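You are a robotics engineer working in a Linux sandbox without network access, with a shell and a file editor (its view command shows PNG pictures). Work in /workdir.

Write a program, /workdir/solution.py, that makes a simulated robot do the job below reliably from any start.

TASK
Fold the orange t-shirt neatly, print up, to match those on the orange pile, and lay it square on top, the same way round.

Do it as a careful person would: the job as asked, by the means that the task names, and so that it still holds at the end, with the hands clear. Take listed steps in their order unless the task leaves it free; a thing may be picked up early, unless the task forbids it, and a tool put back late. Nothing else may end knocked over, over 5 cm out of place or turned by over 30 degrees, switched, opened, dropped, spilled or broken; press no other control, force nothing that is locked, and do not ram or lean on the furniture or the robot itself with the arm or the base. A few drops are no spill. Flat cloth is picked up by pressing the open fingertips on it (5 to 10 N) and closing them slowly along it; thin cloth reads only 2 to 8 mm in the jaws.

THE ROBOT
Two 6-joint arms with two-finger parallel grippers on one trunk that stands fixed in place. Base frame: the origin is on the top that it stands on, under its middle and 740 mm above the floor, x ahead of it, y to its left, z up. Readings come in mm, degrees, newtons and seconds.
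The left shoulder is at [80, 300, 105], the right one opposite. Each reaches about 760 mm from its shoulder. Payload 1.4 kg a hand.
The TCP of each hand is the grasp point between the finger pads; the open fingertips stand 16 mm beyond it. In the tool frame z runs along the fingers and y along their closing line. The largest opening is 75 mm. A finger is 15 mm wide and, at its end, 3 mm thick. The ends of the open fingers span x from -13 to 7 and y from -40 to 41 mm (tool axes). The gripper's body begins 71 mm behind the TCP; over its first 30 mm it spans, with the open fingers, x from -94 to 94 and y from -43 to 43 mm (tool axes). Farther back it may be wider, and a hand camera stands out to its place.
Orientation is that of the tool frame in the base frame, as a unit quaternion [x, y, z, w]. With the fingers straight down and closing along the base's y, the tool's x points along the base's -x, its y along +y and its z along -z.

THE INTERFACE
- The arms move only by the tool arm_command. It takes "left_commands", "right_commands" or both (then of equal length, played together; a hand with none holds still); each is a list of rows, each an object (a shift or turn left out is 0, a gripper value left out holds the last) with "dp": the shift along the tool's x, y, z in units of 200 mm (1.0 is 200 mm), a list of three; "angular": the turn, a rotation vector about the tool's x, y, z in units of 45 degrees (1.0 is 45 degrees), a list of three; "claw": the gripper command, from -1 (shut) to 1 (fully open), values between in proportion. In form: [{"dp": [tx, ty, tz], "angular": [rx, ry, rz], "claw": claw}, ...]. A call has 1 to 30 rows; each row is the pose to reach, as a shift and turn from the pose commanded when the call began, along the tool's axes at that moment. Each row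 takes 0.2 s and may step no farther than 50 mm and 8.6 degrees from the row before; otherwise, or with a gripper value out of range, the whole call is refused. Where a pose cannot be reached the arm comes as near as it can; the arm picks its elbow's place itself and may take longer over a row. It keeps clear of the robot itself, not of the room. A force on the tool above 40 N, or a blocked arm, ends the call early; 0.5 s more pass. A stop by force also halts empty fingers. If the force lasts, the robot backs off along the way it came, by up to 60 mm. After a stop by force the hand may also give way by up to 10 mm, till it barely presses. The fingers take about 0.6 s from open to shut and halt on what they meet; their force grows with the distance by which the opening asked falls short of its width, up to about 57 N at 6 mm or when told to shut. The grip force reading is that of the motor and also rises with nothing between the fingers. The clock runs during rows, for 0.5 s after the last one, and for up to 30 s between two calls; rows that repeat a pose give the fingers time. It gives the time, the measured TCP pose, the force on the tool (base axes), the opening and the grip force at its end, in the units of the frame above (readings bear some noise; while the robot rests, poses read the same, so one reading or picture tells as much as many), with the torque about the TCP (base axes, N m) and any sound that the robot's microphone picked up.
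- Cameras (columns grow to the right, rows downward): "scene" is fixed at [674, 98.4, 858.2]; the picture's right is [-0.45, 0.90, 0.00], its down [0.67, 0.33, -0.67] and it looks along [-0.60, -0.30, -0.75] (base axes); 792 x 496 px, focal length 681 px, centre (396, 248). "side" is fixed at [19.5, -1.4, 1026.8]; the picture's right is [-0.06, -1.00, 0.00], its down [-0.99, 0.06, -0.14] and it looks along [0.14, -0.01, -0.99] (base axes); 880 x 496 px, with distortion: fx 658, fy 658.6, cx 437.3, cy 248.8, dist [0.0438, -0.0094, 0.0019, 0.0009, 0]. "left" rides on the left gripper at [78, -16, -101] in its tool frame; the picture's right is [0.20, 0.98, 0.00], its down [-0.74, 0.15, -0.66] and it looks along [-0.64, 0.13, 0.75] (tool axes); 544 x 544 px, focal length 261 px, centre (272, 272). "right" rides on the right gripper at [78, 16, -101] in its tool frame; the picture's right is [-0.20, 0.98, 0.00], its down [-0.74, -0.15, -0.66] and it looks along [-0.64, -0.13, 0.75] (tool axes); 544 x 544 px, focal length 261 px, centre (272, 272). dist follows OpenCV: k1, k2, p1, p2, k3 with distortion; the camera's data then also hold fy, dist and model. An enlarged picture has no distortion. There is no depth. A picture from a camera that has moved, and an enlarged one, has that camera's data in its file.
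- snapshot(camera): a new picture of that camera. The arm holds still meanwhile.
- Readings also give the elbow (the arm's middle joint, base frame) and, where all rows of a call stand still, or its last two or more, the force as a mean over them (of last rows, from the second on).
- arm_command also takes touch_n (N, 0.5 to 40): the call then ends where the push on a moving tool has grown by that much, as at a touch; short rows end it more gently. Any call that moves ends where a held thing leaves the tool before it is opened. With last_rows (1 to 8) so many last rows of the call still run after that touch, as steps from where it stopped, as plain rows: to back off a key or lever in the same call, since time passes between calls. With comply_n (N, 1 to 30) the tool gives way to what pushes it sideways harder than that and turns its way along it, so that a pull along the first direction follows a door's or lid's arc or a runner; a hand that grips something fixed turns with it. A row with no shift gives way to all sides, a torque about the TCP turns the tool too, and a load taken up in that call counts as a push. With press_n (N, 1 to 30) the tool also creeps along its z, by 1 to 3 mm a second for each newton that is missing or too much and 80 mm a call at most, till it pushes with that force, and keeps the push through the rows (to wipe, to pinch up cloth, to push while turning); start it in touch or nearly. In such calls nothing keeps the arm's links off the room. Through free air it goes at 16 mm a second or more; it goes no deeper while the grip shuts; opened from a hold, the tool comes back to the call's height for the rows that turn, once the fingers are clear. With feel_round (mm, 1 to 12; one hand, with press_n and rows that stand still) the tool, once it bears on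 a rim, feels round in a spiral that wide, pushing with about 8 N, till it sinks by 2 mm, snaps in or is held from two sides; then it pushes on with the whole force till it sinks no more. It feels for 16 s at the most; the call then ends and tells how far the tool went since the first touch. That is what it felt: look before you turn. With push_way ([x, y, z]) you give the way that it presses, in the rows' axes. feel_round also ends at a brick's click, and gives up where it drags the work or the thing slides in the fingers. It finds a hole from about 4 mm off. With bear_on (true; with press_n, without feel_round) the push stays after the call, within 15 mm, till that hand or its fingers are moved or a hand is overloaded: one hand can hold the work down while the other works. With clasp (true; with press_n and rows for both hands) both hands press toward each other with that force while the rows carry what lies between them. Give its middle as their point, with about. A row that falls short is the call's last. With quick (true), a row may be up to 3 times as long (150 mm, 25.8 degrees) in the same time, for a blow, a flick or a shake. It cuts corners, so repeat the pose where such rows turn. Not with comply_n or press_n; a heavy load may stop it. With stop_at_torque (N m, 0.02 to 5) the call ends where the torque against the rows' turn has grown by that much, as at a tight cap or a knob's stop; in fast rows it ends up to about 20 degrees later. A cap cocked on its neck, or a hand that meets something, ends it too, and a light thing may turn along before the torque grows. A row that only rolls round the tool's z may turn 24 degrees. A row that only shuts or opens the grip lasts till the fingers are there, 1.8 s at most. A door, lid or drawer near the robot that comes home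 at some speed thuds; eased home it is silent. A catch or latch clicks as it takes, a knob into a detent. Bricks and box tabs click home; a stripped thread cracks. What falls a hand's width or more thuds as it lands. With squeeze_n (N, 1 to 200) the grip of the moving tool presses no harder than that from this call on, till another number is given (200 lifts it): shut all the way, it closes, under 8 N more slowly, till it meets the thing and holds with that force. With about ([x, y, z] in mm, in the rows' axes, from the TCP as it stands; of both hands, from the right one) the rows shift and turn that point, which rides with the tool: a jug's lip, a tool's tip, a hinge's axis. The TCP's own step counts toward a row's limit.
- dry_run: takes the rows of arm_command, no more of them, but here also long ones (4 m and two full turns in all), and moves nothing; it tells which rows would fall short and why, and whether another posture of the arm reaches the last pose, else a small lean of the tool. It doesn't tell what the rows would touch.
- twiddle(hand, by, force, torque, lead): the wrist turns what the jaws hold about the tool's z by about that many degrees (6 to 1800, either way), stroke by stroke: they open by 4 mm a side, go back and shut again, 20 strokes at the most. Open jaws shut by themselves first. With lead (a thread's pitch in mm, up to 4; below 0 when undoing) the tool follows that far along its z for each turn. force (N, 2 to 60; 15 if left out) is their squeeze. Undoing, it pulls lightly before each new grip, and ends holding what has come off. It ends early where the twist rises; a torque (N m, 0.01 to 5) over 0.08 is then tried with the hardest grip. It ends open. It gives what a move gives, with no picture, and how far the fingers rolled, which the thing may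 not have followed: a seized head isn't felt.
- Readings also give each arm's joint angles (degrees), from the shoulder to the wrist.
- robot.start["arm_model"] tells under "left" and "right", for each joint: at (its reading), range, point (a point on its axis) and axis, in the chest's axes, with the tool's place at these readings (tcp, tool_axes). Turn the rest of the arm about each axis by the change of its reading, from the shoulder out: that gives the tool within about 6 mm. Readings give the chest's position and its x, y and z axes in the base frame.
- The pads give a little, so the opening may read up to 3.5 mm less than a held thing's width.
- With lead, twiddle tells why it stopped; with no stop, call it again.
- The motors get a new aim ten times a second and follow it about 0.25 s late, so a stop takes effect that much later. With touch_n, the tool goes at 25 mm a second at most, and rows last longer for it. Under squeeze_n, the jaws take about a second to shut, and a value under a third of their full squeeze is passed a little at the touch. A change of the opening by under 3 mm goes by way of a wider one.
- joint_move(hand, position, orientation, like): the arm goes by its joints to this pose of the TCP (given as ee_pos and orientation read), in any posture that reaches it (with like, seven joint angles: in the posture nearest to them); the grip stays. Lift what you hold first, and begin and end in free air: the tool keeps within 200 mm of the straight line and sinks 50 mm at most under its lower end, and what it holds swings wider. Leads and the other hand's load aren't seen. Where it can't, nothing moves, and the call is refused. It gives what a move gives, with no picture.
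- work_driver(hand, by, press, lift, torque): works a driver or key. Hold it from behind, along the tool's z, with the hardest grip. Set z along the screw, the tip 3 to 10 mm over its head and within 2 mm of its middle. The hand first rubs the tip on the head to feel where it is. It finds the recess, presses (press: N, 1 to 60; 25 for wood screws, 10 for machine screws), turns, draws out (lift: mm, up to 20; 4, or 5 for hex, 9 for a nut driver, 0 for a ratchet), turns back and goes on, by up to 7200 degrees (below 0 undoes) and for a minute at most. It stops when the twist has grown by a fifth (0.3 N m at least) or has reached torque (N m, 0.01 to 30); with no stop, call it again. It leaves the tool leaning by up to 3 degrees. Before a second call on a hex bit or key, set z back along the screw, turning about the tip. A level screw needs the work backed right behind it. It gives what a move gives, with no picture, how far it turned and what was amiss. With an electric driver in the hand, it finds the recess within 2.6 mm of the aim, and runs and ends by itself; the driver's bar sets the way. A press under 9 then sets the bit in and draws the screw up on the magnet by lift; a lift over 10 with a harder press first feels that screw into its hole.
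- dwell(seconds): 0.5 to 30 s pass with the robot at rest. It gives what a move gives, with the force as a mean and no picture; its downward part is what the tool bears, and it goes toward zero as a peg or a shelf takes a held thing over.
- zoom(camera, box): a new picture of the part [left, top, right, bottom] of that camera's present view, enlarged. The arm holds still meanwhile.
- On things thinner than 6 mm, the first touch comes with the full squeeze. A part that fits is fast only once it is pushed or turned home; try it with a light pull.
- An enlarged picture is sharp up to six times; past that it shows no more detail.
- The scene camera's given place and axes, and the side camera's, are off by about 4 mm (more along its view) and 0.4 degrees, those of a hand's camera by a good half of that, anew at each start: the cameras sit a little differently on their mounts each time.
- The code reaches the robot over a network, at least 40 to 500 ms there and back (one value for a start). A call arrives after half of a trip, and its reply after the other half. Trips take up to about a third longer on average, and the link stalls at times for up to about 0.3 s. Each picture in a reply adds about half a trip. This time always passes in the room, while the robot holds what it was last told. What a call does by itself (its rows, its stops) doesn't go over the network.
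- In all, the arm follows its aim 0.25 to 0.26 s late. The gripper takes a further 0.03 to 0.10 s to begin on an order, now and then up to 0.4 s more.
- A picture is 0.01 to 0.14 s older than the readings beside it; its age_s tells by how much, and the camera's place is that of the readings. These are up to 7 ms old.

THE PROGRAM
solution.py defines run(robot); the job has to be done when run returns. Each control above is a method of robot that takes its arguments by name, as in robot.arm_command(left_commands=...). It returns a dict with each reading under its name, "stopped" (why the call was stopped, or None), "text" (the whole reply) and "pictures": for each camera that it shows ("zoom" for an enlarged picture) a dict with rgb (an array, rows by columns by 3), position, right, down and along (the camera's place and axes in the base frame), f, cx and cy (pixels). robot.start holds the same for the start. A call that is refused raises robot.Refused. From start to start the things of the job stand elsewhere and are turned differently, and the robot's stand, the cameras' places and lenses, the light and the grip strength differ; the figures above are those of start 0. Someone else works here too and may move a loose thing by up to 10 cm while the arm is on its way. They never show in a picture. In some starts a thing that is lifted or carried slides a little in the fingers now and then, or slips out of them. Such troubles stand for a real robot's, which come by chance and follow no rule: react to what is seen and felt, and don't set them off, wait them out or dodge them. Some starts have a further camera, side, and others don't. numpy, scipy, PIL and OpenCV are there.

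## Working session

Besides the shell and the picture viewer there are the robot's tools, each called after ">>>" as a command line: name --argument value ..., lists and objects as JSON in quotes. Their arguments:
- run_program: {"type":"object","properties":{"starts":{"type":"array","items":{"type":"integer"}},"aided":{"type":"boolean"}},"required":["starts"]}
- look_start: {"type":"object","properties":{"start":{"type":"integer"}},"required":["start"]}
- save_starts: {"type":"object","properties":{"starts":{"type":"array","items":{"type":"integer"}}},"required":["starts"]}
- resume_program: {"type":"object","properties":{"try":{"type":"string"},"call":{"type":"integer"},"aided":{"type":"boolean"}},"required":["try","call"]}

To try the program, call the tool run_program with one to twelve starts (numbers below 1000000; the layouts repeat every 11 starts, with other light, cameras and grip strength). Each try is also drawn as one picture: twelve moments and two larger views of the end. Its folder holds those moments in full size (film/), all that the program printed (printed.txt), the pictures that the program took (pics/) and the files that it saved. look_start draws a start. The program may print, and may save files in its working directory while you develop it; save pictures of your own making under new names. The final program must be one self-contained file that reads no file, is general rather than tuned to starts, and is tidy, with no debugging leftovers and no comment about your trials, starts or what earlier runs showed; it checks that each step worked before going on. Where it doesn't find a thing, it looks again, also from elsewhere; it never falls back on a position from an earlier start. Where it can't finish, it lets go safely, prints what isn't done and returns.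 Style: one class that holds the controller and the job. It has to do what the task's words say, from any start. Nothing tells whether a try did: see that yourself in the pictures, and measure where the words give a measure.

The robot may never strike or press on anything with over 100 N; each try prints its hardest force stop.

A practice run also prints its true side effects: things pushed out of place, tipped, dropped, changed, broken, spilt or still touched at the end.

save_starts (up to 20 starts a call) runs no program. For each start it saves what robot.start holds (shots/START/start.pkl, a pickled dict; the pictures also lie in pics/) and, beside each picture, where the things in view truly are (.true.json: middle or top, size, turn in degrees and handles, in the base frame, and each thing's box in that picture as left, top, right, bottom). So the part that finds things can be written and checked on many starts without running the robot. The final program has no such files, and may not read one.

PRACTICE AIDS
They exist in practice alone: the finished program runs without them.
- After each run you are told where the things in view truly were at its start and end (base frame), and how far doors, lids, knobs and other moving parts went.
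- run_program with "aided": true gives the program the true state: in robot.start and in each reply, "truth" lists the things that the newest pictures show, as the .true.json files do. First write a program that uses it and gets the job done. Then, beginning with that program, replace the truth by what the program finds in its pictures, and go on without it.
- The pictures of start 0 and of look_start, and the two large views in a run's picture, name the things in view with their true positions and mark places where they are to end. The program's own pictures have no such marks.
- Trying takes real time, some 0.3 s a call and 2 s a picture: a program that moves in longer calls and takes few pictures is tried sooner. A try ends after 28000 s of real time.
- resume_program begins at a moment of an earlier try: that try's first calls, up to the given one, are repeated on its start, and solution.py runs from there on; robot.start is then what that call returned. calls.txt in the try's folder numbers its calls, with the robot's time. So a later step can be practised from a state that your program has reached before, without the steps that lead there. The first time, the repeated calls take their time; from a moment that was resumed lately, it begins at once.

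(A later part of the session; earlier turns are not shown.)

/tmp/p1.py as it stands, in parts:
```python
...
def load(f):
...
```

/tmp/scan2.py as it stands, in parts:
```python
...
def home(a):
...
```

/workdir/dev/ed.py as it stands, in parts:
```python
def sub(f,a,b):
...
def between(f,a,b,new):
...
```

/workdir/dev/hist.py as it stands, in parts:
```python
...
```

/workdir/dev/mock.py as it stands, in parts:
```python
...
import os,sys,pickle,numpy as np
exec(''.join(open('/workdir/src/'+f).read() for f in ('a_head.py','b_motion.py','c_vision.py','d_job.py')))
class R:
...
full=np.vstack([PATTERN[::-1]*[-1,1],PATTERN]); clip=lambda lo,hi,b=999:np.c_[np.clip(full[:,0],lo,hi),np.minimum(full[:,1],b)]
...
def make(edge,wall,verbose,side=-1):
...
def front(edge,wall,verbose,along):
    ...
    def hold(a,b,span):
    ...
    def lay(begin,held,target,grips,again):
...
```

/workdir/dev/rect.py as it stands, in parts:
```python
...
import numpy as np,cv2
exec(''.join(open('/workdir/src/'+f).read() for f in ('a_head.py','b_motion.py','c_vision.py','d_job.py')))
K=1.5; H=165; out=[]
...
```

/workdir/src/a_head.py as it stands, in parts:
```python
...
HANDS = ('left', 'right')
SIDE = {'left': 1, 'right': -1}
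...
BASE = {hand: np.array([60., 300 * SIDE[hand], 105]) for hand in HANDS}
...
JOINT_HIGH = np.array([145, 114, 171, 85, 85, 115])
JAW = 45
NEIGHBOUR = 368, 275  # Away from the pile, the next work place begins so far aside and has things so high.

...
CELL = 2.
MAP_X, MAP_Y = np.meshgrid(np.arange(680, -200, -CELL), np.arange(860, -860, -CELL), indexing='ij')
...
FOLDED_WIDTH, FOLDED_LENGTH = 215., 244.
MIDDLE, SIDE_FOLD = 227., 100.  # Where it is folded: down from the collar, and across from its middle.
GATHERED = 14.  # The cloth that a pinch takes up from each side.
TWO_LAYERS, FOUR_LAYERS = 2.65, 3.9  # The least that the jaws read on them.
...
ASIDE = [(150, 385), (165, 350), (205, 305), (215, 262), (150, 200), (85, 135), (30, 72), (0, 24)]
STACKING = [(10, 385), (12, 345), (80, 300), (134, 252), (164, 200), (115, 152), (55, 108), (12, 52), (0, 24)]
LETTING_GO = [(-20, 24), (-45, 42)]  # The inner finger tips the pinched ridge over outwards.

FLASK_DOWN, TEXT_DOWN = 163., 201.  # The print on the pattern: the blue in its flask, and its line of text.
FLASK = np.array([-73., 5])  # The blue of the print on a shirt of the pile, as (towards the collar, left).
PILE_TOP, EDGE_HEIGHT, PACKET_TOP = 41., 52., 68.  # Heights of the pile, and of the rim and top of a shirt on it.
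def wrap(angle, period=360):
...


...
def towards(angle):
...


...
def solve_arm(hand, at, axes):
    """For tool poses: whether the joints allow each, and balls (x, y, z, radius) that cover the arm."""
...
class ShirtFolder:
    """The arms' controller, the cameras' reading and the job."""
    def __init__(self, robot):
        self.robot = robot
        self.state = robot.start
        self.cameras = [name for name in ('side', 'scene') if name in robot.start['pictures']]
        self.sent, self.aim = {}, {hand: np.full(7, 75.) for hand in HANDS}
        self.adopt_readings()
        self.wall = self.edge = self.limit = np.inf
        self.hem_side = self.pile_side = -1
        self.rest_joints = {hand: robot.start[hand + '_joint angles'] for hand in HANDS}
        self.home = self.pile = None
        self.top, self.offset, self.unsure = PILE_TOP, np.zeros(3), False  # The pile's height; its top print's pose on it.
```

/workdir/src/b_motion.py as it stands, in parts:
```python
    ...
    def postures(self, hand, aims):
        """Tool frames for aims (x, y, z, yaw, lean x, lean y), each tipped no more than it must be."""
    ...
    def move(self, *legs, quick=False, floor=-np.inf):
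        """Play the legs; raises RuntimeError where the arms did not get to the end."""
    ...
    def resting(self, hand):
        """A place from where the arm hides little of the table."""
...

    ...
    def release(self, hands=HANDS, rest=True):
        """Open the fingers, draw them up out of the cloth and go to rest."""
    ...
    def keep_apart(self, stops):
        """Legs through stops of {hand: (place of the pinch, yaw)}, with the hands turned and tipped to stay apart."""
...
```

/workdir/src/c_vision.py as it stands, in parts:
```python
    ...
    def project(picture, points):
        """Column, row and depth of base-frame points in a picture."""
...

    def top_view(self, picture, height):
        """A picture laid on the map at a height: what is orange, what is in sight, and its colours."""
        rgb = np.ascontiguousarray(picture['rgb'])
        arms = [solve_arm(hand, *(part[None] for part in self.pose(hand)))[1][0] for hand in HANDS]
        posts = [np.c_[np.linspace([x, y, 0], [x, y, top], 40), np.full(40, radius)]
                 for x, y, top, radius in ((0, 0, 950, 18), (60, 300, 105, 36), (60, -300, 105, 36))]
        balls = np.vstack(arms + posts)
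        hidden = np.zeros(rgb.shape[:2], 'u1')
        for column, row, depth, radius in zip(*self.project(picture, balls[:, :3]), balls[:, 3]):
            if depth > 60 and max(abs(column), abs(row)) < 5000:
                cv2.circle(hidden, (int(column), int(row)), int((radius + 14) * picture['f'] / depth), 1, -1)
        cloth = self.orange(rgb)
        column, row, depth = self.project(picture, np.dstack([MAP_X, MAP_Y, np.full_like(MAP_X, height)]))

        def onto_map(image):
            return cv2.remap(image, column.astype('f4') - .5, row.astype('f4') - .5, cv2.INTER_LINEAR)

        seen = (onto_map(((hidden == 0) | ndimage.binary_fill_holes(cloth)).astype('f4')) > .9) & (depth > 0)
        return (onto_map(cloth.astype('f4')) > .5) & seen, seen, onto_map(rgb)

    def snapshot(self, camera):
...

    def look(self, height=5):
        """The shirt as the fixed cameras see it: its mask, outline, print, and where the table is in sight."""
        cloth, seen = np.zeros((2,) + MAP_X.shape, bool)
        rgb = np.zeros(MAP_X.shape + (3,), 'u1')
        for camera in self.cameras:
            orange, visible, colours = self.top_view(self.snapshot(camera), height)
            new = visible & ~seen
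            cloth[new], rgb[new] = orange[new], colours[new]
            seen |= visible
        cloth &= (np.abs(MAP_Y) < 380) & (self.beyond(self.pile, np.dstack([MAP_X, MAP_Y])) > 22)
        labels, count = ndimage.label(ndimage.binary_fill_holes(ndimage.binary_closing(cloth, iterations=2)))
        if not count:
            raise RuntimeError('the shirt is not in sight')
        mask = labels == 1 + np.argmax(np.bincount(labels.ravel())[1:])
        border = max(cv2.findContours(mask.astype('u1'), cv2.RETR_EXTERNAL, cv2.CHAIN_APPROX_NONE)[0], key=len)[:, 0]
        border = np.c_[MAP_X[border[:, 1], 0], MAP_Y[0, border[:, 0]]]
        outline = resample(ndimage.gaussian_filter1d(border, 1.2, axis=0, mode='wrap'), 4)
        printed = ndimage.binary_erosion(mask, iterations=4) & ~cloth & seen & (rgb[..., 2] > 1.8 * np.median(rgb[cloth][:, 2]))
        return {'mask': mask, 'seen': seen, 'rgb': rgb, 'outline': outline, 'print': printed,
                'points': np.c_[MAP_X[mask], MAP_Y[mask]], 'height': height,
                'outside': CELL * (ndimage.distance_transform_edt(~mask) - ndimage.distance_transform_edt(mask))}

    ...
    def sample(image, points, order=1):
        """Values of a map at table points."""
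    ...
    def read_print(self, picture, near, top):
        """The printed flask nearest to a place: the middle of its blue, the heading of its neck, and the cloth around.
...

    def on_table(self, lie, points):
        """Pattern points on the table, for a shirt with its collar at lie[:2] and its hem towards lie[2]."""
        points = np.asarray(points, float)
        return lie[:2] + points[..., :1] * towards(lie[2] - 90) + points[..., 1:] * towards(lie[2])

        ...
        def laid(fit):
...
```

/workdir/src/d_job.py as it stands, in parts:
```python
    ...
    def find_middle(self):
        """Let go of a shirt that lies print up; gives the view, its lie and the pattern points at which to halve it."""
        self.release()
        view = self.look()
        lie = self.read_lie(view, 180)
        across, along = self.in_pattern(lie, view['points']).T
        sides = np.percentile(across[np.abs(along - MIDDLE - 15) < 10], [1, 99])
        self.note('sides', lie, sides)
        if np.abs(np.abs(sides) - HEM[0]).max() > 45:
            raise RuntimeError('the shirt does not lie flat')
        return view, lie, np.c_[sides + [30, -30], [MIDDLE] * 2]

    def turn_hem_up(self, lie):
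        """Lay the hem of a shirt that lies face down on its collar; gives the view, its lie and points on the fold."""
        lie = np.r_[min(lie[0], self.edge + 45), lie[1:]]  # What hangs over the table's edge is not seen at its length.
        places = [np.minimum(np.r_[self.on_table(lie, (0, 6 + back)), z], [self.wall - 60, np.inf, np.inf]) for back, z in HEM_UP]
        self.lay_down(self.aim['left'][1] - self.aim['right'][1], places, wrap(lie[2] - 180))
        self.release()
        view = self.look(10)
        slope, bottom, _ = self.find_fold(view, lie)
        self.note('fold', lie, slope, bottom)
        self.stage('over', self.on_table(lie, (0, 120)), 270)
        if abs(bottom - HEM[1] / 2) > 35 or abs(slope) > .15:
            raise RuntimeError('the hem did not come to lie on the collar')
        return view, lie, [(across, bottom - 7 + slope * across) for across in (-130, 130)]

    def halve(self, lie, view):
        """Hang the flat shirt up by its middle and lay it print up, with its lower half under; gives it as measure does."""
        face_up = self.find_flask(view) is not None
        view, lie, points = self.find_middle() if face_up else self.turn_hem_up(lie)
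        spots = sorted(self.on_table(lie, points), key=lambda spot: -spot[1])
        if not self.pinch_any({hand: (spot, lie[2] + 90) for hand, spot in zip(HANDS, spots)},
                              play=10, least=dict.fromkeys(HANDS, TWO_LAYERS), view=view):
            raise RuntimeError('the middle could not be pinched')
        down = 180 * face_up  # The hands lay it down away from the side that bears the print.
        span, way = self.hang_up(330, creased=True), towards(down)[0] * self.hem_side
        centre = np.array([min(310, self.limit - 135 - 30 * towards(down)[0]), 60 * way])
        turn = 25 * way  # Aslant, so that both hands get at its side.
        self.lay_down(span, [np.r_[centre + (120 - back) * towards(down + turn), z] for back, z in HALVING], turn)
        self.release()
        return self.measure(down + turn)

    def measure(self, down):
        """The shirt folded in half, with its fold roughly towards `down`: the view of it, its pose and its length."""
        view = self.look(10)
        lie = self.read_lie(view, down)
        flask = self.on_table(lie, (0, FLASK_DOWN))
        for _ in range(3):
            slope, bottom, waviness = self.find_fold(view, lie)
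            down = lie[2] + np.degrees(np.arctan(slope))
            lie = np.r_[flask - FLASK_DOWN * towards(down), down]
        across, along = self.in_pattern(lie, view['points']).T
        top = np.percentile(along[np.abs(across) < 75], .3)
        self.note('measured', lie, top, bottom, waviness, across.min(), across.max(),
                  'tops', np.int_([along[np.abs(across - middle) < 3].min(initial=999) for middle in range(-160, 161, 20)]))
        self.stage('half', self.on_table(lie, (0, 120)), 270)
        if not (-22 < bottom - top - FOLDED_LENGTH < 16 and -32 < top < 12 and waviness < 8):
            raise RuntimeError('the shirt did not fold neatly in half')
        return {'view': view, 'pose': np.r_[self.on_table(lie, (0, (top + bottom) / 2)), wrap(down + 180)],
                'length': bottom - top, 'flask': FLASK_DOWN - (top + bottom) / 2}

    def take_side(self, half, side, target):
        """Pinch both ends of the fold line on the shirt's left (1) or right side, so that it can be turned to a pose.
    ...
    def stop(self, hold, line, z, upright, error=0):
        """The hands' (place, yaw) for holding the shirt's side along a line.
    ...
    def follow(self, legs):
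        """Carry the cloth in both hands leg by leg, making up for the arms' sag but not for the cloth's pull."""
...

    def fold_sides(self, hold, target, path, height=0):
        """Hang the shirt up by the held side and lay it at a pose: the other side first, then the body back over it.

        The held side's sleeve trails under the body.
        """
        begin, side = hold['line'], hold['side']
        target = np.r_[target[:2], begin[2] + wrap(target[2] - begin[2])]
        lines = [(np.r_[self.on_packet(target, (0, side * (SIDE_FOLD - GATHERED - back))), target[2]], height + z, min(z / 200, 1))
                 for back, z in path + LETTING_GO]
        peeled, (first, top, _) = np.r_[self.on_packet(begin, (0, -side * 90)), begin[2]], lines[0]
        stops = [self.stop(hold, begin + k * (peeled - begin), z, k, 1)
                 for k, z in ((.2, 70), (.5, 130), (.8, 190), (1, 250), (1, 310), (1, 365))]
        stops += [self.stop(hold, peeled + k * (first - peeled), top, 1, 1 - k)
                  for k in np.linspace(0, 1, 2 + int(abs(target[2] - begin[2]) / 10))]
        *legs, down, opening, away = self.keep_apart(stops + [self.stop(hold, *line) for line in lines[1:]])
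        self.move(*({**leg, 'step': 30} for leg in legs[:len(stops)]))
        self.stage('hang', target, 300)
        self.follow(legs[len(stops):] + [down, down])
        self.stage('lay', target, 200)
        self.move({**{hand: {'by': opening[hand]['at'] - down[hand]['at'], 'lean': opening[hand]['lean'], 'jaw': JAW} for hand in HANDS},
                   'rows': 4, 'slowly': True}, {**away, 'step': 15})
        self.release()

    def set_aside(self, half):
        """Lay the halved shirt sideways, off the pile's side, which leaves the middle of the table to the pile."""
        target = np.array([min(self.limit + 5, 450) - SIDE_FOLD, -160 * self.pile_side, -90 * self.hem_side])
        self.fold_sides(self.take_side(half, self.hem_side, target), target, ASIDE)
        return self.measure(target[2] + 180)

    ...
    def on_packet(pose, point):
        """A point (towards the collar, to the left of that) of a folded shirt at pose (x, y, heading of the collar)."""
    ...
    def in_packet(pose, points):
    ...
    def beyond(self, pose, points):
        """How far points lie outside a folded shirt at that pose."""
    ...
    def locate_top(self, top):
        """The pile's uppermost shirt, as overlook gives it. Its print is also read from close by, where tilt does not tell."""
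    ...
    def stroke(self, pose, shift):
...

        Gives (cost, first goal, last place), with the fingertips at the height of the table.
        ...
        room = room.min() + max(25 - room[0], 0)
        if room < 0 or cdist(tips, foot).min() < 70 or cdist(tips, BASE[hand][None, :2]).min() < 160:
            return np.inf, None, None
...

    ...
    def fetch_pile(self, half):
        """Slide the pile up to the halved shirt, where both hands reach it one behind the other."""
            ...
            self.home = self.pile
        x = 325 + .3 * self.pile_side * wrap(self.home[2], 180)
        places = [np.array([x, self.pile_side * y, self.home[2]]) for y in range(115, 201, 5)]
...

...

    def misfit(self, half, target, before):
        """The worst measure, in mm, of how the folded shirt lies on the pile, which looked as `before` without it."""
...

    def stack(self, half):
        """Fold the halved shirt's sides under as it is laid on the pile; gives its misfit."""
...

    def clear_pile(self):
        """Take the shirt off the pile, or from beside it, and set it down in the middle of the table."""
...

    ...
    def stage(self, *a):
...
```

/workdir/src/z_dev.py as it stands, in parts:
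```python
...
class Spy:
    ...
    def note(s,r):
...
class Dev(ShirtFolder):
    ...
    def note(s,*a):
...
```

View /workdir/v/m.jpg

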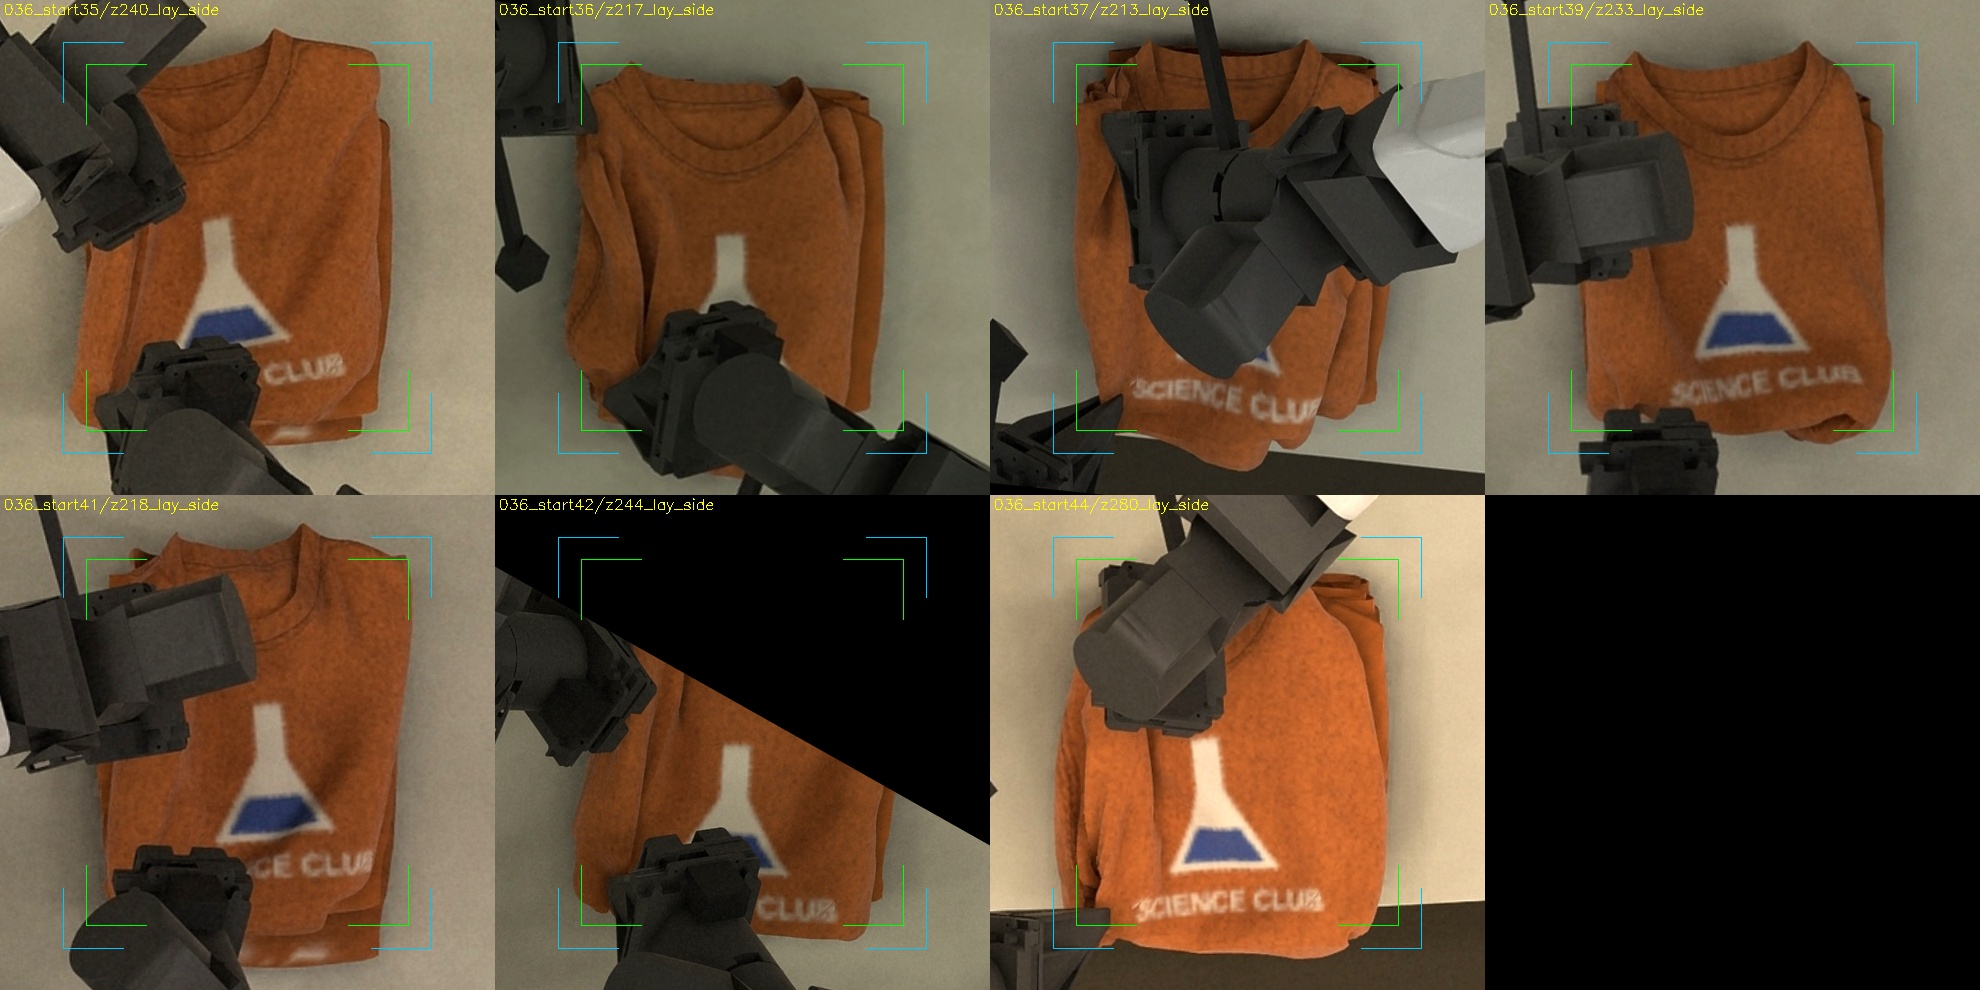

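```bash
cd /workdir; for s in 35 36 37 39 41 42 44; do echo == $s; grep -E "NOTE hold|NOTE measured|NOTE target|   aim|PINCH" runs/036_start$s/log.txt | tail -7 | sed 's/np.float64//g; s/array//g' | python3 -c "
import sys,re
for l in sys.stdin: print(re.sub(r'(\d+\.\d)\d+',r'\1',l.rstrip())[:330])" | grep -v "^   aim"; grep "fold_sides/follow" runs/036_start$s/log.txt | tail -9 | cut -d' ' -f5- | sed -n '1p;4p;8p'; done
```

```text
== 35
   NOTE measured [362.8, 261.6, 273.5] -20.5 223.6 1.2 -108.3 185.4 tops [999, 999, 999, -2, -11, -24, -19, -17, -14, -15, -18, -23, -15, -14, -13, -11, 31]
   NOTE measured [363.2, 261.7, 273.5] -20.5 223.6 1.2 -107.9 185.8 tops [999, 999, 999, -2, -11, -24, -19, -17, -14, -15, -18, -23, -15, -14, -13, -11, 32]
   NOTE target [328.0, -121.5, 6.4] 6.4
   PINCH None ('left', [268, 236], -86, [0, -14]) ('right', [279, 39], 93, [-1, 19])
   NOTE hold {'line': ([269.6 , 154.2,  93.4]), 'side': 1, 'left': {'along': (80.3), 'spare': (-0.8), 'error': ([2.8, 3.8 ]), 'yaw': (-180.0)}, 'right': {'along': (-100.5), 'spare': (-0.9), 'error': ([5.4, 2.5]), 'yaw': (0.0)}}
l[392, -29, 407] F[0, 0, 0] w5.3 r[218, -61, 393] F[3, 2, 5] w4.3 
l[416, -179, 251] F[0, 0, 2] w5.3 r[231, -213, 250] F[2, 1, 3] w4.3 
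l[399, -20, 83] F[-6, 3, -3] w5.0 r[212, -52, 74] F[2, -1, 2] w4.3 
== 36
   NOTE measured [358.2, 265.6, 272.2] -18.6 222.2 0.7 -107.6 159.6 tops [999, 999, 999, 0, -7, -20, -10, -11, -10, -13, -19, -22, -11, -10, -11, 20, 131]
   NOTE target [336.7, -138.9, -9.7] -9.7
   PINCH None ('left', [251, 245], 92, [0, -19]) ('right', [262, 58], 92, [0, 19])
   NOTE hold {'line': ([262.1, 160.0,  92.2]), 'side': 1, 'left': {'along': (82.5), 'spare': (0.8), 'error': ([-1.0, -7.6]), 'yaw': (1.4e-14)}, 'right': {'along': (-103.6), 'spare': (-3.9), 'error': ([-6.3, -3.6]), 'yaw': (0.0)}}
   PINCH None ('right', [326, -135], -11, [0, 0])
l[422, -68, 411] F[-2, 2, -2] w4.0 r[245, -57, 397] F[3, 0, 3] w6.5 
l[398, -218, 238] F[-7, 8, -4] w4.0 r[215, -201, 247] F[2, 0, 2] w6.5 
l[430, -59, 74] F[0, 0, 1] w3.8 r[241, -41, 76] F[0, -2, 2] w6.3 
== 37
   NOTE measured [364.3, -65.5, 267.9] -18.1 227.7 1.6 -130.8 175.5 tops [999, 999, 102, 0, -6, -19, -17, -14, -15, -16, -20, -13, -6, 2, 6, 21, 26]
   NOTE measured [364.4, -65.5, 267.8] -18.1 227.9 1.6 -130.9 175.4 tops [999, 999, 104, 0, -6, -17, -17, -14, -15, -16, -20, -15, -6, 2, 8, 25, 28]
   NOTE target [334.3, 116.6, -174.1] -174.1
   PINCH None ('left', [269, -83], -92, [0, -19]) ('right', [257, -279], -92, [0, 14])
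   NOTE hold {'line': ([ 260.5, -166.5 ,   87.8]), 'side': 1, 'left': {'along': (80.3), 'spare': (0.0), 'error': ([3.6, 6.1]), 'yaw': (-180.0)}, 'right': {'along': (-102.3), 'spare': (-1.1), 'error': ([4.2, 1.4]), 'yaw': (-180.0)}}
l[262, 41, 402] F[1, 0, 3] w4.8 r[435, 47, 394] F[-9, -2, -7] w4.1 
l[245, 189, 252] F[2, -1, 2] w4.8 r[421, 192, 259] F[0, 0, 3] w4.1 
l[257, 27, 75] F[2, 0, 3] w4.8 r[445, 38, 78] F[-9, -2, 1] w3.9 
== 39
   NOTE measured [368.1, 271.6, 263.3] -10.6 225.6 5.2 -131.5 176.7 tops [999, 999, 168, 22, -1, -15, -7, -6, -6, -4, -8, -11, -1, 7, 19, 23, 40]
   NOTE target [285.6, -176.9, 21.9] 21.9
   PINCH None ('left', [269, 263], -96, [-2, -19]) ('right', [249, 70], 83, [2, 19])
   NOTE hold {'line': ([256.2, 176.5,  83.2]), 'side': 1, 'left': {'along': (84.4), 'spare': (-6.5), 'error': ([-5.8,  3.4]), 'yaw': (-180.0)}, 'right': {'along': (-104.8), 'spare': (3.1), 'error': ([0.4, 6.0]), 'yaw': (0.0)}}
   PINCH None ('right', [292, -161], 24, [0, 0])
l[335, -68, 400] F[0, 0, 2] w5.0 r[143, -158, 395] F[2, 0, 2] w2.5 
l[395, -204, 241] F[-3, 8, -3] w5.0 r[202, -291, 258] F[0, 0, 2] w2.5 
l[343, -63, 88] F[-3, 4, -2] w5.0 r[141, -143, 75] F[1, -1, 2] w2.5 
== 41
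   NOTE measured [369.8, 255.9, 270.9] -25.8 232.5 3.8 -115.4 194.7 tops [999, 999, 999, 11, 0, -21, -15, -15, -16, -20, -28, -27, -19, -21, -21, 5, 15]
   NOTE measured [370.2, 255.8, 270.7] -25.7 232.8 3.9 -115.1 195.0 tops [999, 999, 999, 11, -1, -21, -15, -13, -16, -20, -28, -26, -19, -21, -21, 5, 15]
   NOTE target [309.6, -174.7, 18.5] 18.5
   PINCH None ('left', [269, 247], -89, [0, -14]) ('right', [255, 49], 90, [0, 19])
   NOTE hold {'line': ([271.5, 150.9,  90.7]), 'side': 1, 'left': {'along': (89.3), 'spare': (2.8), 'error': ([-3.9, -0.4]), 'yaw': (-179.9)}, 'right': {'along': (-112.5), 'spare': (-3.0), 'error': ([-15.7, -16.8]), 'yaw': (0.0)}}
l[367, -74, 401] F[-1, 6, -9] w4.3 r[170, -147, 390] F[0, 1, 1] w3.5 
l[413, -213, 256] F[-5, 10, -7] w4.3 r[213, -289, 247] F[0, 1, 2] w3.5 
l[368, -56, 88] F[-5, 5, -2] w4.1 r[167, -132, 75] F[2, -1, 3] w3.5 
== 42
   NOTE measured [333.7, 239.7, 278.6] -27.6 214.0 2.3 -125.8 167.5 tops [999, 999, -20, -19, -22, -28, -26, -25, -24, -25, -30, -25, -18, -17, -14, 21, 54]
   NOTE target [333.0, -193.4, -17.6] -17.6
   PINCH None ('left', [242, 209], -81, [3, -19]) ('right', [262, 29], 98, [-3, 24])
   NOTE hold {'line': ([248.8, 132.5,  98.6]), 'side': 1, 'left': {'along': (81.3), 'spare': (-2.9), 'error': ([8.5, 4.7]), 'yaw': (-180.0)}, 'right': {'along': (-101.2), 'spare': (-0.5), 'error': ([-6.0, -1.5]), 'yaw': (0.0)}}
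   PINCH None ('right', [325, -191], -17, [0, 0])
l[423, -139, 400] F[-2, 1, 1] w7.0 r[261, -100, 406] F[2, -3, 2] w4.8 
l[378, -281, 250] F[-7, 9, -3] w6.8 r[209, -236, 253] F[1, -4, 2] w4.5 
l[429, -135, 77] F[-8, 4, 0] w4.2 r[258, -89, 73] F[2, -2, 2] w4.5 
== 44
   NOTE measured [363.9, -62.8, 273.3] -17.0 227.1 1.4 -110.5 204.6 tops [999, 999, 999, -9, -8, -11, -18, -17, -12, -9, -9, -12, -17, -6, 4, 19, 38]
   NOTE measured [363.9, -62.8, 273.3] -17.3 227.1 1.4 -110.3 204.6 tops [999, 999, 999, -9, -8, -11, -20, -17, -12, -10, -10, -12, -17, -6, 4, 19, 38]
   NOTE target [336.2, 113.3, 178.1] 178.1
   PINCH None ('left', [259, -94], -86, [1, -19]) ('right', [267, -274], -86, [-1, 19])
   NOTE hold {'line': ([ 270.1, -173.3,   93.3]), 'side': 1, 'left': {'along': (79.2), 'spare': (-6.8), 'error': ([ 7.0, -5.8]), 'yaw': (-179.9)}, 'right': {'along': (-101.6), 'spare': (0.5), 'error': ([-8.8, -8.5]), 'yaw': (-179.9)}}
l[252, 44, 389] F[2, -3, 6] w7.6 r[428, 28, 408] F[-5, -3, -6] w3.9 
l[255, 193, 248] F[0, -1, 2] w7.6 r[433, 177, 244] F[-2, -2, 0] w3.9 
l[245, 44, 74] F[0, 0, 3] w7.6 r[436, 15, 79] F[0, 1, 1] w3.9 
```

```bash
cd /workdir; python3 dev/hist.py runs/036_start*; grep -h TROUBLE runs/036_start*/log.txt | sort | uniq -c
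```

```text
start33 [31k p0] te te s523 [69k p0] s446 [108k p4] f12/24/75 s326 [127k p0] f24/23/54 s319 !!@183
       [73k p0] te s525 [83k p0] f114/37/131 s345 [111k p6] f16/22/105 s521 [72k p0] s402 [101k p11] f12/36/152 s426 [81k p0] s411 [55k p1] s454 [34k p1] [38k p2] !!@428
       [38k p2] te
start34 [31k p0] te s501 [99k p0] s347 [121k p10] f78/20/68 HALVE@101 s310 M( 200.8 214..1 sd-235.5) !!@175
       [61k p8] te te s489 [46k p0] s480 [72k p1] s473 [91k p0] f204/31/60 s319 [134k p10] f54/21/68 HALVE@353 s322 M( 201.5 218..1 sd-253.5) !!@424
       [65k p10] te te
start35 [31k p0] te te te s416 [60k p6] s433 [105k p0] s521 [107k p0] f155/18/82 s354 [142k p0] f32/8/39 s315 M( -23.5 221..1 sd-264.1) M( 273.5 224..1 sd-108.3) M( 273.5 224..1 sd-107.9) LAID@484
start36 [30k p0] te s392 [60k p1] s440 [93k p0] s528 [104k p0] f166/16/82 s352 [153k p0] f37/11/16 s298 M( -23.3 221..1 sd-258.8) M( 272.2 222..1 sd-107.5) M( 272.2 222..1 sd-107.6) LAID@413
start37 [33k p0] te s471 [65k p0] f267/37/89 s349 [121k p11] s521 [97k p5] f44/19/88 MISS [94k p0] s357 [150k p12] f18/14/31 HALVE@168 s325 M( 206.1 226..2 sd-219.8) M( 267.9 228..2 sd-130.8) M( 267.8 228..2 sd-130.9) LAID@357
start38 [30k p0] te te s458 [70k p0] s369 [72k p0] s440 [45k p1] !!@164
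       [39k p1] MISS [39k p1] te te s527 [60k p8] s308 [125k p0] f84/12/56 s309 M( -20.5 194..1 sd-200.2) !!@328
       [87k p8] s362 [72k p0] f252/28/40 !!@375
       [88k p3] s345 [148k p0] f54/10/23 s302 M( -19.0 214..1 sd-210.3) M( 275.3 204..6 sd-98.4) M( 275.6 204..6 sd-98.9) !!@600
      
start39 [30k p0] te te s422 [59k p3] s474 [94k p0] f207/41/56 s547 [108k p0] f160/22/80 s353 [135k p0] f37/13/57 s290 M( -28.1 231..2 sd-251.5) M( 263.2 225..5 sd-131.6) M( 263.3 226..5 sd-131.5) LAID@424
start40 [31k p0] te te s520 [84k p2] s481 [97k p0] f192/29/76 s351 [140k p10] f44/10/24 HALVE@145 s313 M( 203.3 204..3 sd-196.4) !!@190
       [86k p8] te s493 [89k p6] s483 [92k p0] f210/29/75 s357 [144k p10] f40/12/37 HALVE@293 s323 M( 204.3 197..2 sd-209.4) !!@338
       [88k p7] te s483 [57k p0] s351 [69k p0] s497 [36k p0] [38k p0] te
start41 [31k p0] te s473 [57k p0] s403 [122k p0] s510 [99k p0] f185/22/71 s364 [147k p0] f35/12/40 s308 M( -23.5 224..2 sd-229.8) M( 270.9 232..4 sd-115.4) M( 270.7 233..4 sd-115.1) LAID@425
start42 [30k p0] te te te s406 [66k p4] s242 [58k p3] f234/35/77 s353 [123k p0] s512 [100k p0] f0/26/157 s354 [143k p0] f36/14/38 s311 M( -15.1 213..3 sd-217.4) M( 278.6 214..2 sd-125.4) M( 278.6 214..2 sd-125.8) LAID@450
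start43 [30k p0] te s425 [89k p2] MISS [99k p4] te s515 [82k p0] f256/44/41 MISS [99k p0] te s536 [88k p0] s515 [109k p0] f160/20/66 s349 [130k p0] f45/14/45 s310 M( -21.3 220..2 sd-199.7) M( 264.1 224..3 sd-103.7) M( 264.2 224..3 sd-103.7) !!@431
      
start44 [31k p0] te te s533 [93k p0] !!@116
       [59k p0] te s525 [69k p4] MISS [67k p6] te s543 [64k p0] s407 [124k p0] f61/33/84 s344 [128k p9] f19/24/53 HALVE@309 s302 M( 203.0 220..2 sd-202.0) M( 273.3 227..1 sd-110.5) M( 273.3 227..1 sd-110.3) LAID@578
      2    TROUBLE prepare a move ended early (it fell short)
      1    TROUBLE prepare a move ended early (stopped in row 2 (left hand): the arm was blocked (arm near the other arm); the commanded pose is now the measured one)
      2    TROUBLE prepare a move ended early (stopped in row 3 (left hand): the arm was blocked (forearm on something outside); the commanded pose is now the measured one)
      1    TROUBLE prepare a move ended early (stopped in row 8 (right hand): the held thing left the tool; the commanded pose is now the measured one)
      1    TROUBLE prepare the print does not show
      3    TROUBLE prepare the shirt did not fold neatly in half
      2    TROUBLE stack the arms cannot pass each other
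```

```bash
cd /workdir; cp -r src src_v12; cat > /tmp/e1.py <<'E'
exec(open('/workdir/dev/ed.py').read())
sub('a_head.py',"JAW = 45\n","POSTS = [((10, 0, 30), (-240, 0, 930), 18), ((60, 300, 0), (60, 300, 105), 36), ((60, -300, 0), (60, -300, 105), 36)]\nJAW = 45\n")
sub('a_head.py',"MIDDLE, SIDE_FOLD = 227., 100.","MIDDLE, SIDE_FOLD = 231., 100.")
sub('a_head.py',"GATHERED = 14.","GATHERED = 17.")
sub('a_head.py',"(80, 300), (134, 252), (164, 200), (115, 152)","(84, 300), (143, 252), (173, 200), (118, 152)")
sub('a_head.py',"        self.home = self.pile = None\n","        self.home = self.pile = None\n        self.lower = {True: 0., False: 0.}  # What a fold has fallen short by, for a shirt that lay print up or not.\n")
between('c_vision.py',"    def top_view(self, picture, height):","        cloth = self.orange(rgb)\n",'''    def hidden(self, picture, **poses):
        """What the robot hides in a picture, with its hands where they are or at other poses."""
        arms = [solve_arm(hand, *(part[None] for part in poses.get(hand, self.pose(hand))))[1][0] for hand in HANDS]
        balls = np.vstack(arms + [np.c_[np.linspace(foot, top, 40), np.full(40, radius)] for foot, top, radius in POSTS])
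        hidden = np.zeros(picture['rgb'].shape[:2], 'u1')
        for column, row, depth, radius in zip(*self.project(picture, balls[:, :3]), balls[:, 3]):
            if depth > 60 and max(abs(column), abs(row)) < 5000:
                cv2.circle(hidden, (int(column), int(row)), int((radius + 14) * picture['f'] / depth), 1, -1)
        return hidden > 0

    def top_view(self, picture, height):
        """A picture laid on the map at a height: what is orange, what is in sight, and its colours."""
        rgb = np.ascontiguousarray(picture['rgb'])
''')
sub('c_vision.py',"((hidden == 0) | ndimage.binary_fill_holes(cloth))","(~self.hidden(picture) | ndimage.binary_fill_holes(cloth))")
between('c_vision.py',"    def look(self, height=5):","        labels, count = ndimage.label(ndimage.binary_fill_holes(ndimage.binary_closing(cloth",'''    def out_of_the_way(self, pictures, points):
        """{hand: goal} for the resting arm that bares most of some points to the cameras; empty where none does."""
        best = 40, {}
        for hand, swing in product(HANDS, (-55, -25, 55, 90)):
            if np.allclose(self.aim[hand][:3], self.resting(hand)['at']):
                yaw = SIDE[hand] * swing
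                at = np.r_[BASE[hand][:2] + 250 * towards(yaw), 330]
                pose = {hand: (at, self.postures(hand, np.r_[at, yaw, 0, 0][None])[0])}
                bared = sum(ndimage.map_coordinates(~self.hidden(picture, **pose), self.project(picture, points)[1::-1], order=0)
                            for picture in pictures)
                if np.count_nonzero(bared) > best[0]:
                    best = np.count_nonzero(bared), {hand: {'at': at, 'yaw': yaw, 'lean': 0}}
        return best[1]

    def sight(self, height):
        """The fixed cameras' top views of the table, merged; an arm that hides some of the shirt is drawn aside."""
        table = (np.abs(MAP_Y) < 380) & (self.beyond(self.pile, np.dstack([MAP_X, MAP_Y])) > 22)
        cloth, seen = np.zeros((2,) + MAP_X.shape, bool)
        rgb, aside = np.zeros(MAP_X.shape + (3,), 'u1'), {}
        for _ in range(3):
            for hand, goal in aside.items():
                self.swing(hand, goal)
            pictures = [self.snapshot(camera) for camera in self.cameras]
            for orange, visible, colours in (self.top_view(picture, height) for picture in pictures):
                new = visible & ~seen
                cloth[new], rgb[new] = (orange & table)[new], colours[new]
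                seen |= visible
            for hand in aside:
                self.swing(hand, self.resting(hand))
            unseen = table & ~seen & (ndimage.binary_dilation(cloth, iterations=4) if cloth.any() else MAP_X > 0)
            aside = self.out_of_the_way(pictures, np.c_[MAP_X[unseen], MAP_Y[unseen], np.full(unseen.sum(), height)])
            if not aside:
                break
        return cloth, seen, rgb

    def look(self, height=5):
        """The shirt as the fixed cameras see it: its mask, outline, print, and where the table is in sight."""
        cloth, seen, rgb = self.sight(height)
''')
sub('c_vision.py',"    def on_table(self, lie, points):",'''    def place_print(self, picture, half, pose):
        """How the halved shirt's print lies off a pose on the pile, as (along, across, turn), and the share that shows."""
        cloth, _, rgb = self.top_view(picture, PACKET_TOP)
        inside = self.beyond(pose, np.dstack([MAP_X, MAP_Y])) < -3
        if (cloth & inside).sum() < 2000:
            return np.zeros(3), 0.
        bright = ~cloth & (rgb[..., 2] > .55 * np.median(rgb[cloth & inside][:, 0]))
        ink = ndimage.binary_closing(bright & ~ndimage.binary_propagation(bright & ~inside, mask=bright), iterations=3)
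        model = ndimage.binary_closing(half['view']['print'], iterations=3)

        def patch(image, pose, size):
            return self.sample(image, self.on_packet(pose, np.mgrid[-size:size + 1:CELL, -size:size + 1:CELL][..., None]))

        shown = patch(np.where(ink, 1, -.5 * cloth), pose, 170)
        turns = np.arange(-15, 15.1, .5)
        scores = np.array([cv2.matchTemplate(shown, patch(model, half['pose'] - [0, 0, turn], 124), cv2.TM_CCORR) for turn in turns])
        errors = np.stack(np.meshgrid(turns, *[np.arange(-46, 47, CELL)] * 2, indexing='ij'), -1)[..., [1, 2, 0]]
        scores = scores / model.sum() - errors ** 2 @ [2e-5, 2e-5, 2e-4]
        return errors.reshape(-1, 3)[np.argmax(scores)], scores.max()

    def on_table(self, lie, points):''')
E
python3 /tmp/e1.py; cat > dev/tp.py <<'E'
exec(open('/workdir/dev/mock.py').read().split("def front(")[0])
import glob,re,time
np.set_printoptions(precision=1,suppress=True,legacy='1.25')
def load_view(f):
    d=pickle.load(open(f,'rb')); un=lambda k:np.unpackbits(d[k])[:MAP_X.size].reshape(MAP_X.shape)>0
    mask,seen,rgb=un('mask'),un('seen'),cv2.imdecode(d['rgb'],1); cloth=ShirtFolder.orange(rgb)&mask
    return dict(mask=mask,seen=seen,rgb=rgb,points=np.c_[MAP_X[mask],MAP_Y[mask]],print=ndimage.binary_erosion(mask,iterations=4)&~cloth&seen&(rgb[...,2]>1.8*np.median(rgb[cloth][:,2])))
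if __name__=='__main__':
  for s in(35,36,37,39,41,42,44):
    d=f'runs/036_start{s}/'; r,F=make(600,600,False); v=load_view(sorted(glob.glob(d+'v*_measure.pkl'))[-1]); F.look=lambda *a:v
    half=F.measure(270); tg=np.array(eval([l for l in open(d+'log.txt') if 'NOTE target' in l][-1].split('target')[1].split(']')[0]+']'))
    for st in('lay','laid'):
      for cam in('side','scene'):
        f=sorted(glob.glob(d+f'z*_{st}_{cam}.pkl'))[-1]; q=pickle.load(open(f,'rb')); p=dict(q['p'],rgb=cv2.imread(f[:-3]+'jpg')[...,::-1]); F.pose=lambda h:q['pose'][h]
        t=time.time(); e,sh=F.place_print(p,half,tg); print(s,st,cam,e,round(float(sh),2),end=' | ')
    print(round(time.time()-t,2))
E
python3 dev/tp.py
```

```text
35 lay side [12. 20.  7.] 0.67 | 35 lay scene [16.  18.   1.5] 0.21 | 35 laid side [10. 20.  9.] 0.86 | 35 laid scene [16. 24.  8.] 0.51 | 0.17
36 lay side [-2.  8. -1.] 0.19 | 36 lay scene [0. 0. 0.] 0.0 | 36 laid side [ 0.  8. -6.] 0.88 | 36 laid scene [0. 0. 0.] 0.0 | 0.05
37 lay side [ 0.   2.  -5.5] 0.13 | 37 lay scene [12.  2. -2.] 0.58 | 37 laid side [ 0. 12. -1.] 0.64 | 37 laid scene [10.   8.  -0.5] 0.77 | 0.16
39 lay side [ 6.  -4.   4.5] 0.8 | 39 lay scene [12.  -6.   1.5] 0.54 | 39 laid side [ 6.  -4.   4.5] 0.81 | 39 laid scene [ 10. -10.  -2.] 0.6 | 0.18
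41 lay side [ 10. -10.   5.] 0.71 | 41 lay scene [ 6.   2.  12.5] 0.59 | 41 laid side [10. -8.  6.] 0.84 | 41 laid scene [ 8.  2. 10.] 0.69 | 0.17
42 lay side [-4.  6. -5.] 0.39 | 42 lay scene [ 0. -4. -2.] 0.05 | 42 laid side [-2.   6.  -4.5] 0.77 | 42 laid scene [-2.  2.  0.] 0.83 | 0.16
44 lay side [-4.  10.  -0.5] 0.79 | 44 lay scene [-4. -4. -7.] 0.83 | 44 laid side [-4.  16.   0.5] 0.82 | 44 laid scene [-10.   4.  -2.] -0.01 | 0.17
```

```bash
cd /workdir; cat > /tmp/e2.py <<'E'
exec(open('/workdir/dev/ed.py').read())
between('d_job.py',"    def fold_sides(self, hold, target, path, height=0):","    def set_aside(self, half):",'''    def amend(self, leg, hold, target, error):
        """A leg that makes up for the shirt's error on the pile: half by the hands' places, half by the cloth let down."""
        amended = {}
        for hand, goal in leg.items():
            along, across = -error[:2] - np.radians(error[2]) * np.array([-hold['side'] * SIDE_FOLD, hold[hand]['along']])
            hung = min((goal['at'][2] - PILE_TOP) / 200, 1) / 2
            shift = np.r_[self.on_packet(target, (along, (1 - hung) * across)) - target[:2], hung * hold['side'] * across]
            amended[hand] = {**goal, 'at': goal['at'] + .9 * shift}
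        return amended

    def fold_sides(self, hold, target, path, height=0, check=lambda: (0, None)):
        """Hang the shirt up by the held side and lay it at a pose: the other side first, then the body back over it.

        The held side's sleeve trails under the body. Before the hands let go, `check` tells the misfit and the error;
        where that is large, they take the shirt up again the way it came and lay it anew.
        """
        begin, side = hold['line'], hold['side']
        target = np.r_[target[:2], begin[2] + wrap(target[2] - begin[2])]
        lines = [(np.r_[self.on_packet(target, (0, side * (SIDE_FOLD - GATHERED - back))), target[2]], height + z, min(z / 200, 1))
                 for back, z in path + LETTING_GO]
        peeled, (first, top, _) = np.r_[self.on_packet(begin, (0, -side * 90)), begin[2]], lines[0]
        stops = [self.stop(hold, begin + k * (peeled - begin), z, k, 1)
                 for k, z in ((.2, 70), (.5, 130), (.8, 190), (1, 250), (1, 310), (1, 365))]
        stops += [self.stop(hold, peeled + k * (first - peeled), top, 1, 1 - k)
                  for k in np.linspace(0, 1, 2 + int(abs(target[2] - begin[2]) / 10))[:-1]]
        legs = self.keep_apart(stops + [self.stop(hold, *line) for line in lines])
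        lifting, laying = legs[:len(stops) + 1], legs[len(stops):]
        for enough in ENOUGH:
            *way, down, opening, away = laying
            self.move(*({**leg, 'step': 30} for leg in lifting))
            self.stage('hang', target, 300)
            self.follow(way + [down, down])
            self.stage('lay', target, 200)
            misfit, error = check()
            if misfit < enough:
                break
            lifting, laying = way[::-1], [self.amend(leg, hold, target, error) for leg in laying]
        self.move({**{hand: {'by': opening[hand]['at'] - down[hand]['at'], 'lean': opening[hand]['lean'], 'jaw': JAW} for hand in HANDS},
                   'rows': 4, 'slowly': True}, {**away, 'step': 15})
        self.release()

''')
sub('a_head.py',"FLASK_DOWN, TEXT_DOWN =","ENOUGH = 12, 15, 19, np.inf  # The misfit on the pile that will do, lay by lay.\n\nFLASK_DOWN, TEXT_DOWN =")
between('d_job.py',"    def misfit(self, half, target, before):","    def clear_pile(self):",'''    def misfit(self, half, target, before, close=None):
        """How the folded shirt lies on the pile, whose outline was `before`: its worst measure in mm, and its error.

        The error is the (along, across, turn) by which it would best be moved back. `close` is the print's place
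        as a hand saw it, and stands in where the fixed cameras see little of that.
        """
        pictures = [self.snapshot(camera) for camera in self.cameras]
        found = [(*self.place_print(picture, half, target), -picture['along'][2]) for picture in pictures]
        off, share, _ = max(found, key=lambda one: one[1] * one[2] ** 2)
        if share < .35 and close is not None:
            off = close
        added = ndimage.binary_opening(self.top_view(pictures[0], EDGE_HEIGHT)[0] & ~before) & (np.abs(MAP_Y) < 380)
        points = self.in_packet(target, np.c_[MAP_X[added], MAP_Y[added]])

        def faults(error):
            moved = self.in_packet(error, points)
            reach = np.array([moved.max(0, initial=0), -moved.min(0, initial=0)])
            return np.r_[(off - error) * [1, 1, 2.1], np.maximum(reach - [FOLDED_LENGTH / 2, FOLDED_WIDTH / 2], 0).ravel()]

        weights = np.r_[[.4 + share] * 3, [1] * 4]
        error = optimize.least_squares(lambda error: faults(error) * weights, off + .5, loss='soft_l1', f_scale=25).x
        self.note('lie', off, share, faults(np.zeros(3)), error)
        return np.abs(faults(np.zeros(3))).max(), np.clip(error, [-30, -30, -12], [30, 30, 12])

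    def sight_pile(self):
        """The pile's pose and its outline on the map by the first fixed camera, in whose measure the shirt is laid."""
        picture, pose = self.snapshot(self.cameras[0]), self.pile
        near = self.on_packet(pose, FLASK)
        cloth, seen, _ = self.top_view(picture, EDGE_HEIGHT)
        flask, collar, _ = self.read_print(picture, near, PILE_TOP)
        if (collar is not None and np.linalg.norm(flask - near) < 35 and abs(wrap(collar - pose[2])) < 8
                and self.sample(seen, flask + 45 * towards(np.arange(0, 360, 20))).mean() > .8):
            pose = np.r_[self.on_packet(np.r_[flask, collar], -FLASK), collar]
        return pose, ndimage.binary_dilation(cloth, iterations=2) & (self.beyond(pose, np.dstack([MAP_X, MAP_Y])) < 40)

    def stack(self, half):
        """Fold the halved shirt's sides under as it is laid on the pile; gives its misfit."""
        self.fetch_pile(half)
        half = self.measure(half['pose'][2] + 180)
        target, before = self.sight_pile()
        self.note('target', target)
        self.fold_sides(self.take_side(half, -self.hem_side, target), target, STACKING, PILE_TOP,
                        lambda: self.misfit(half, target, before))
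        seen, _ = self.locate_top(PACKET_TOP)
        self.swing(self.near_hand, self.resting(self.near_hand))
        self.top, self.offset = PACKET_TOP, np.r_[self.in_packet(self.pile, seen[:2]), wrap(seen[2] - self.pile[2])]
        shift = self.in_packet(self.pile, self.on_packet(seen, FLASK)) + [half['flask'], 0]
        self.stage('laid', self.pile, 190)
        self.note('laid', self.offset, 'shift', shift)
        return self.misfit(half, target, before, np.r_[shift, self.offset[2]])[0]

''')
sub('d_job.py',"x = 325 + .3 * self.pile_side * wrap(self.home[2], 180)","x = 330 - .6 * self.pile_side * wrap(self.home[2], 180)")
sub('d_job.py',"        if room < 0 or cdist(tips, foot)","        far = pose[0] + shift[0] + np.abs(towards(pose[2])) @ [FOLDED_LENGTH / 2, FOLDED_WIDTH / 2]\n        if shift[0] > 0 and far > min(self.wall - 12, self.edge + 60):\n            return np.inf, None, None\n        if room < 0 or cdist(tips, foot)")
# adaptive fold
sub('d_job.py',"np.c_[sides + [30, -30], [MIDDLE] * 2]","np.c_[sides + [30, -30], [MIDDLE + self.lower[True]] * 2]")
sub('d_job.py',"self.on_table(lie, (0, 6 + back))","self.on_table(lie, (0, 14 + 2 * self.lower[False] + back))")
sub('d_job.py',"        return self.measure(down + turn)\n","        return self.measure(down + turn, face_up)\n")
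sub('d_job.py','''    def measure(self, down):
        """The shirt folded in half, with its fold roughly towards `down`: the view of it, its pose and its length."""
''','''    def measure(self, down, face_up=None):
        """The shirt folded in half, with its fold roughly towards `down`: the view of it, its pose and its length.

        Just after the fold, with the way up that it lay before, a miss is kept in mind for the next time.
        """
''')
sub('d_job.py',"        if not (-22 < bottom","        if face_up is not None and waviness < 8:\n            self.lower[face_up] += np.clip(.6 * (MIDDLE - 5 - bottom), -15, 15)\n        if not (-22 < bottom")
E
python3 /tmp/e2.py; time python3 dev/feas.py "37 25 0 -22 183"
```

```text
heading 37
370  71/38  75/38  72/39  69/43  70/49
345  71/38  71/38  66/37  63/44  56/49
320  71/38  71/32  63/36  55/50   arms
295  74/37  63/33  65/32   arms   arms
270  72/35  70/33   arms   arms   arms
heading 25
370  69/35  66/41  73/44  66/44  66/51
345  69/38  67/38  71/42  67/41  66/47
320  73/38  66/41  70/38  66/37  60/49
295  73/35  72/34  65/38  65/42   arms
270  70/39  68/34  65/34   arms   arms
heading 0
370  68/51  58/52  59/59  57/60  57/61
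345  62/52  62/50  68/54  67/59  63/48
320  58/48  63/50  65/46  59/40  64/43
295  58/47  61/47  54/39  62/37  61/41
270  68/38  58/37   arms   arms   arms
heading -22
370  53/61  55/84  50/83  46/90  48/87
345  54/59  55/64  56/64  50/83  49/87
320  57/57  55/57  53/83  57/55  56/84
295  54/55  56/52  56/57  55/53   arms
270  57/50  54/47   arms   arms   arms
heading 183
370  56/51  58/58  56/59  62/59  57/63
345  61/54  59/54  56/55  65/63  63/59
320  55/52  62/47  61/49  58/57  65/56
295  58/48  57/46  62/51  61/57  62/58
270  61/42  61/44  58/49  62/52  62/57
real	2m13.796s
user	2m6.683s
sys	0m6.395s
```

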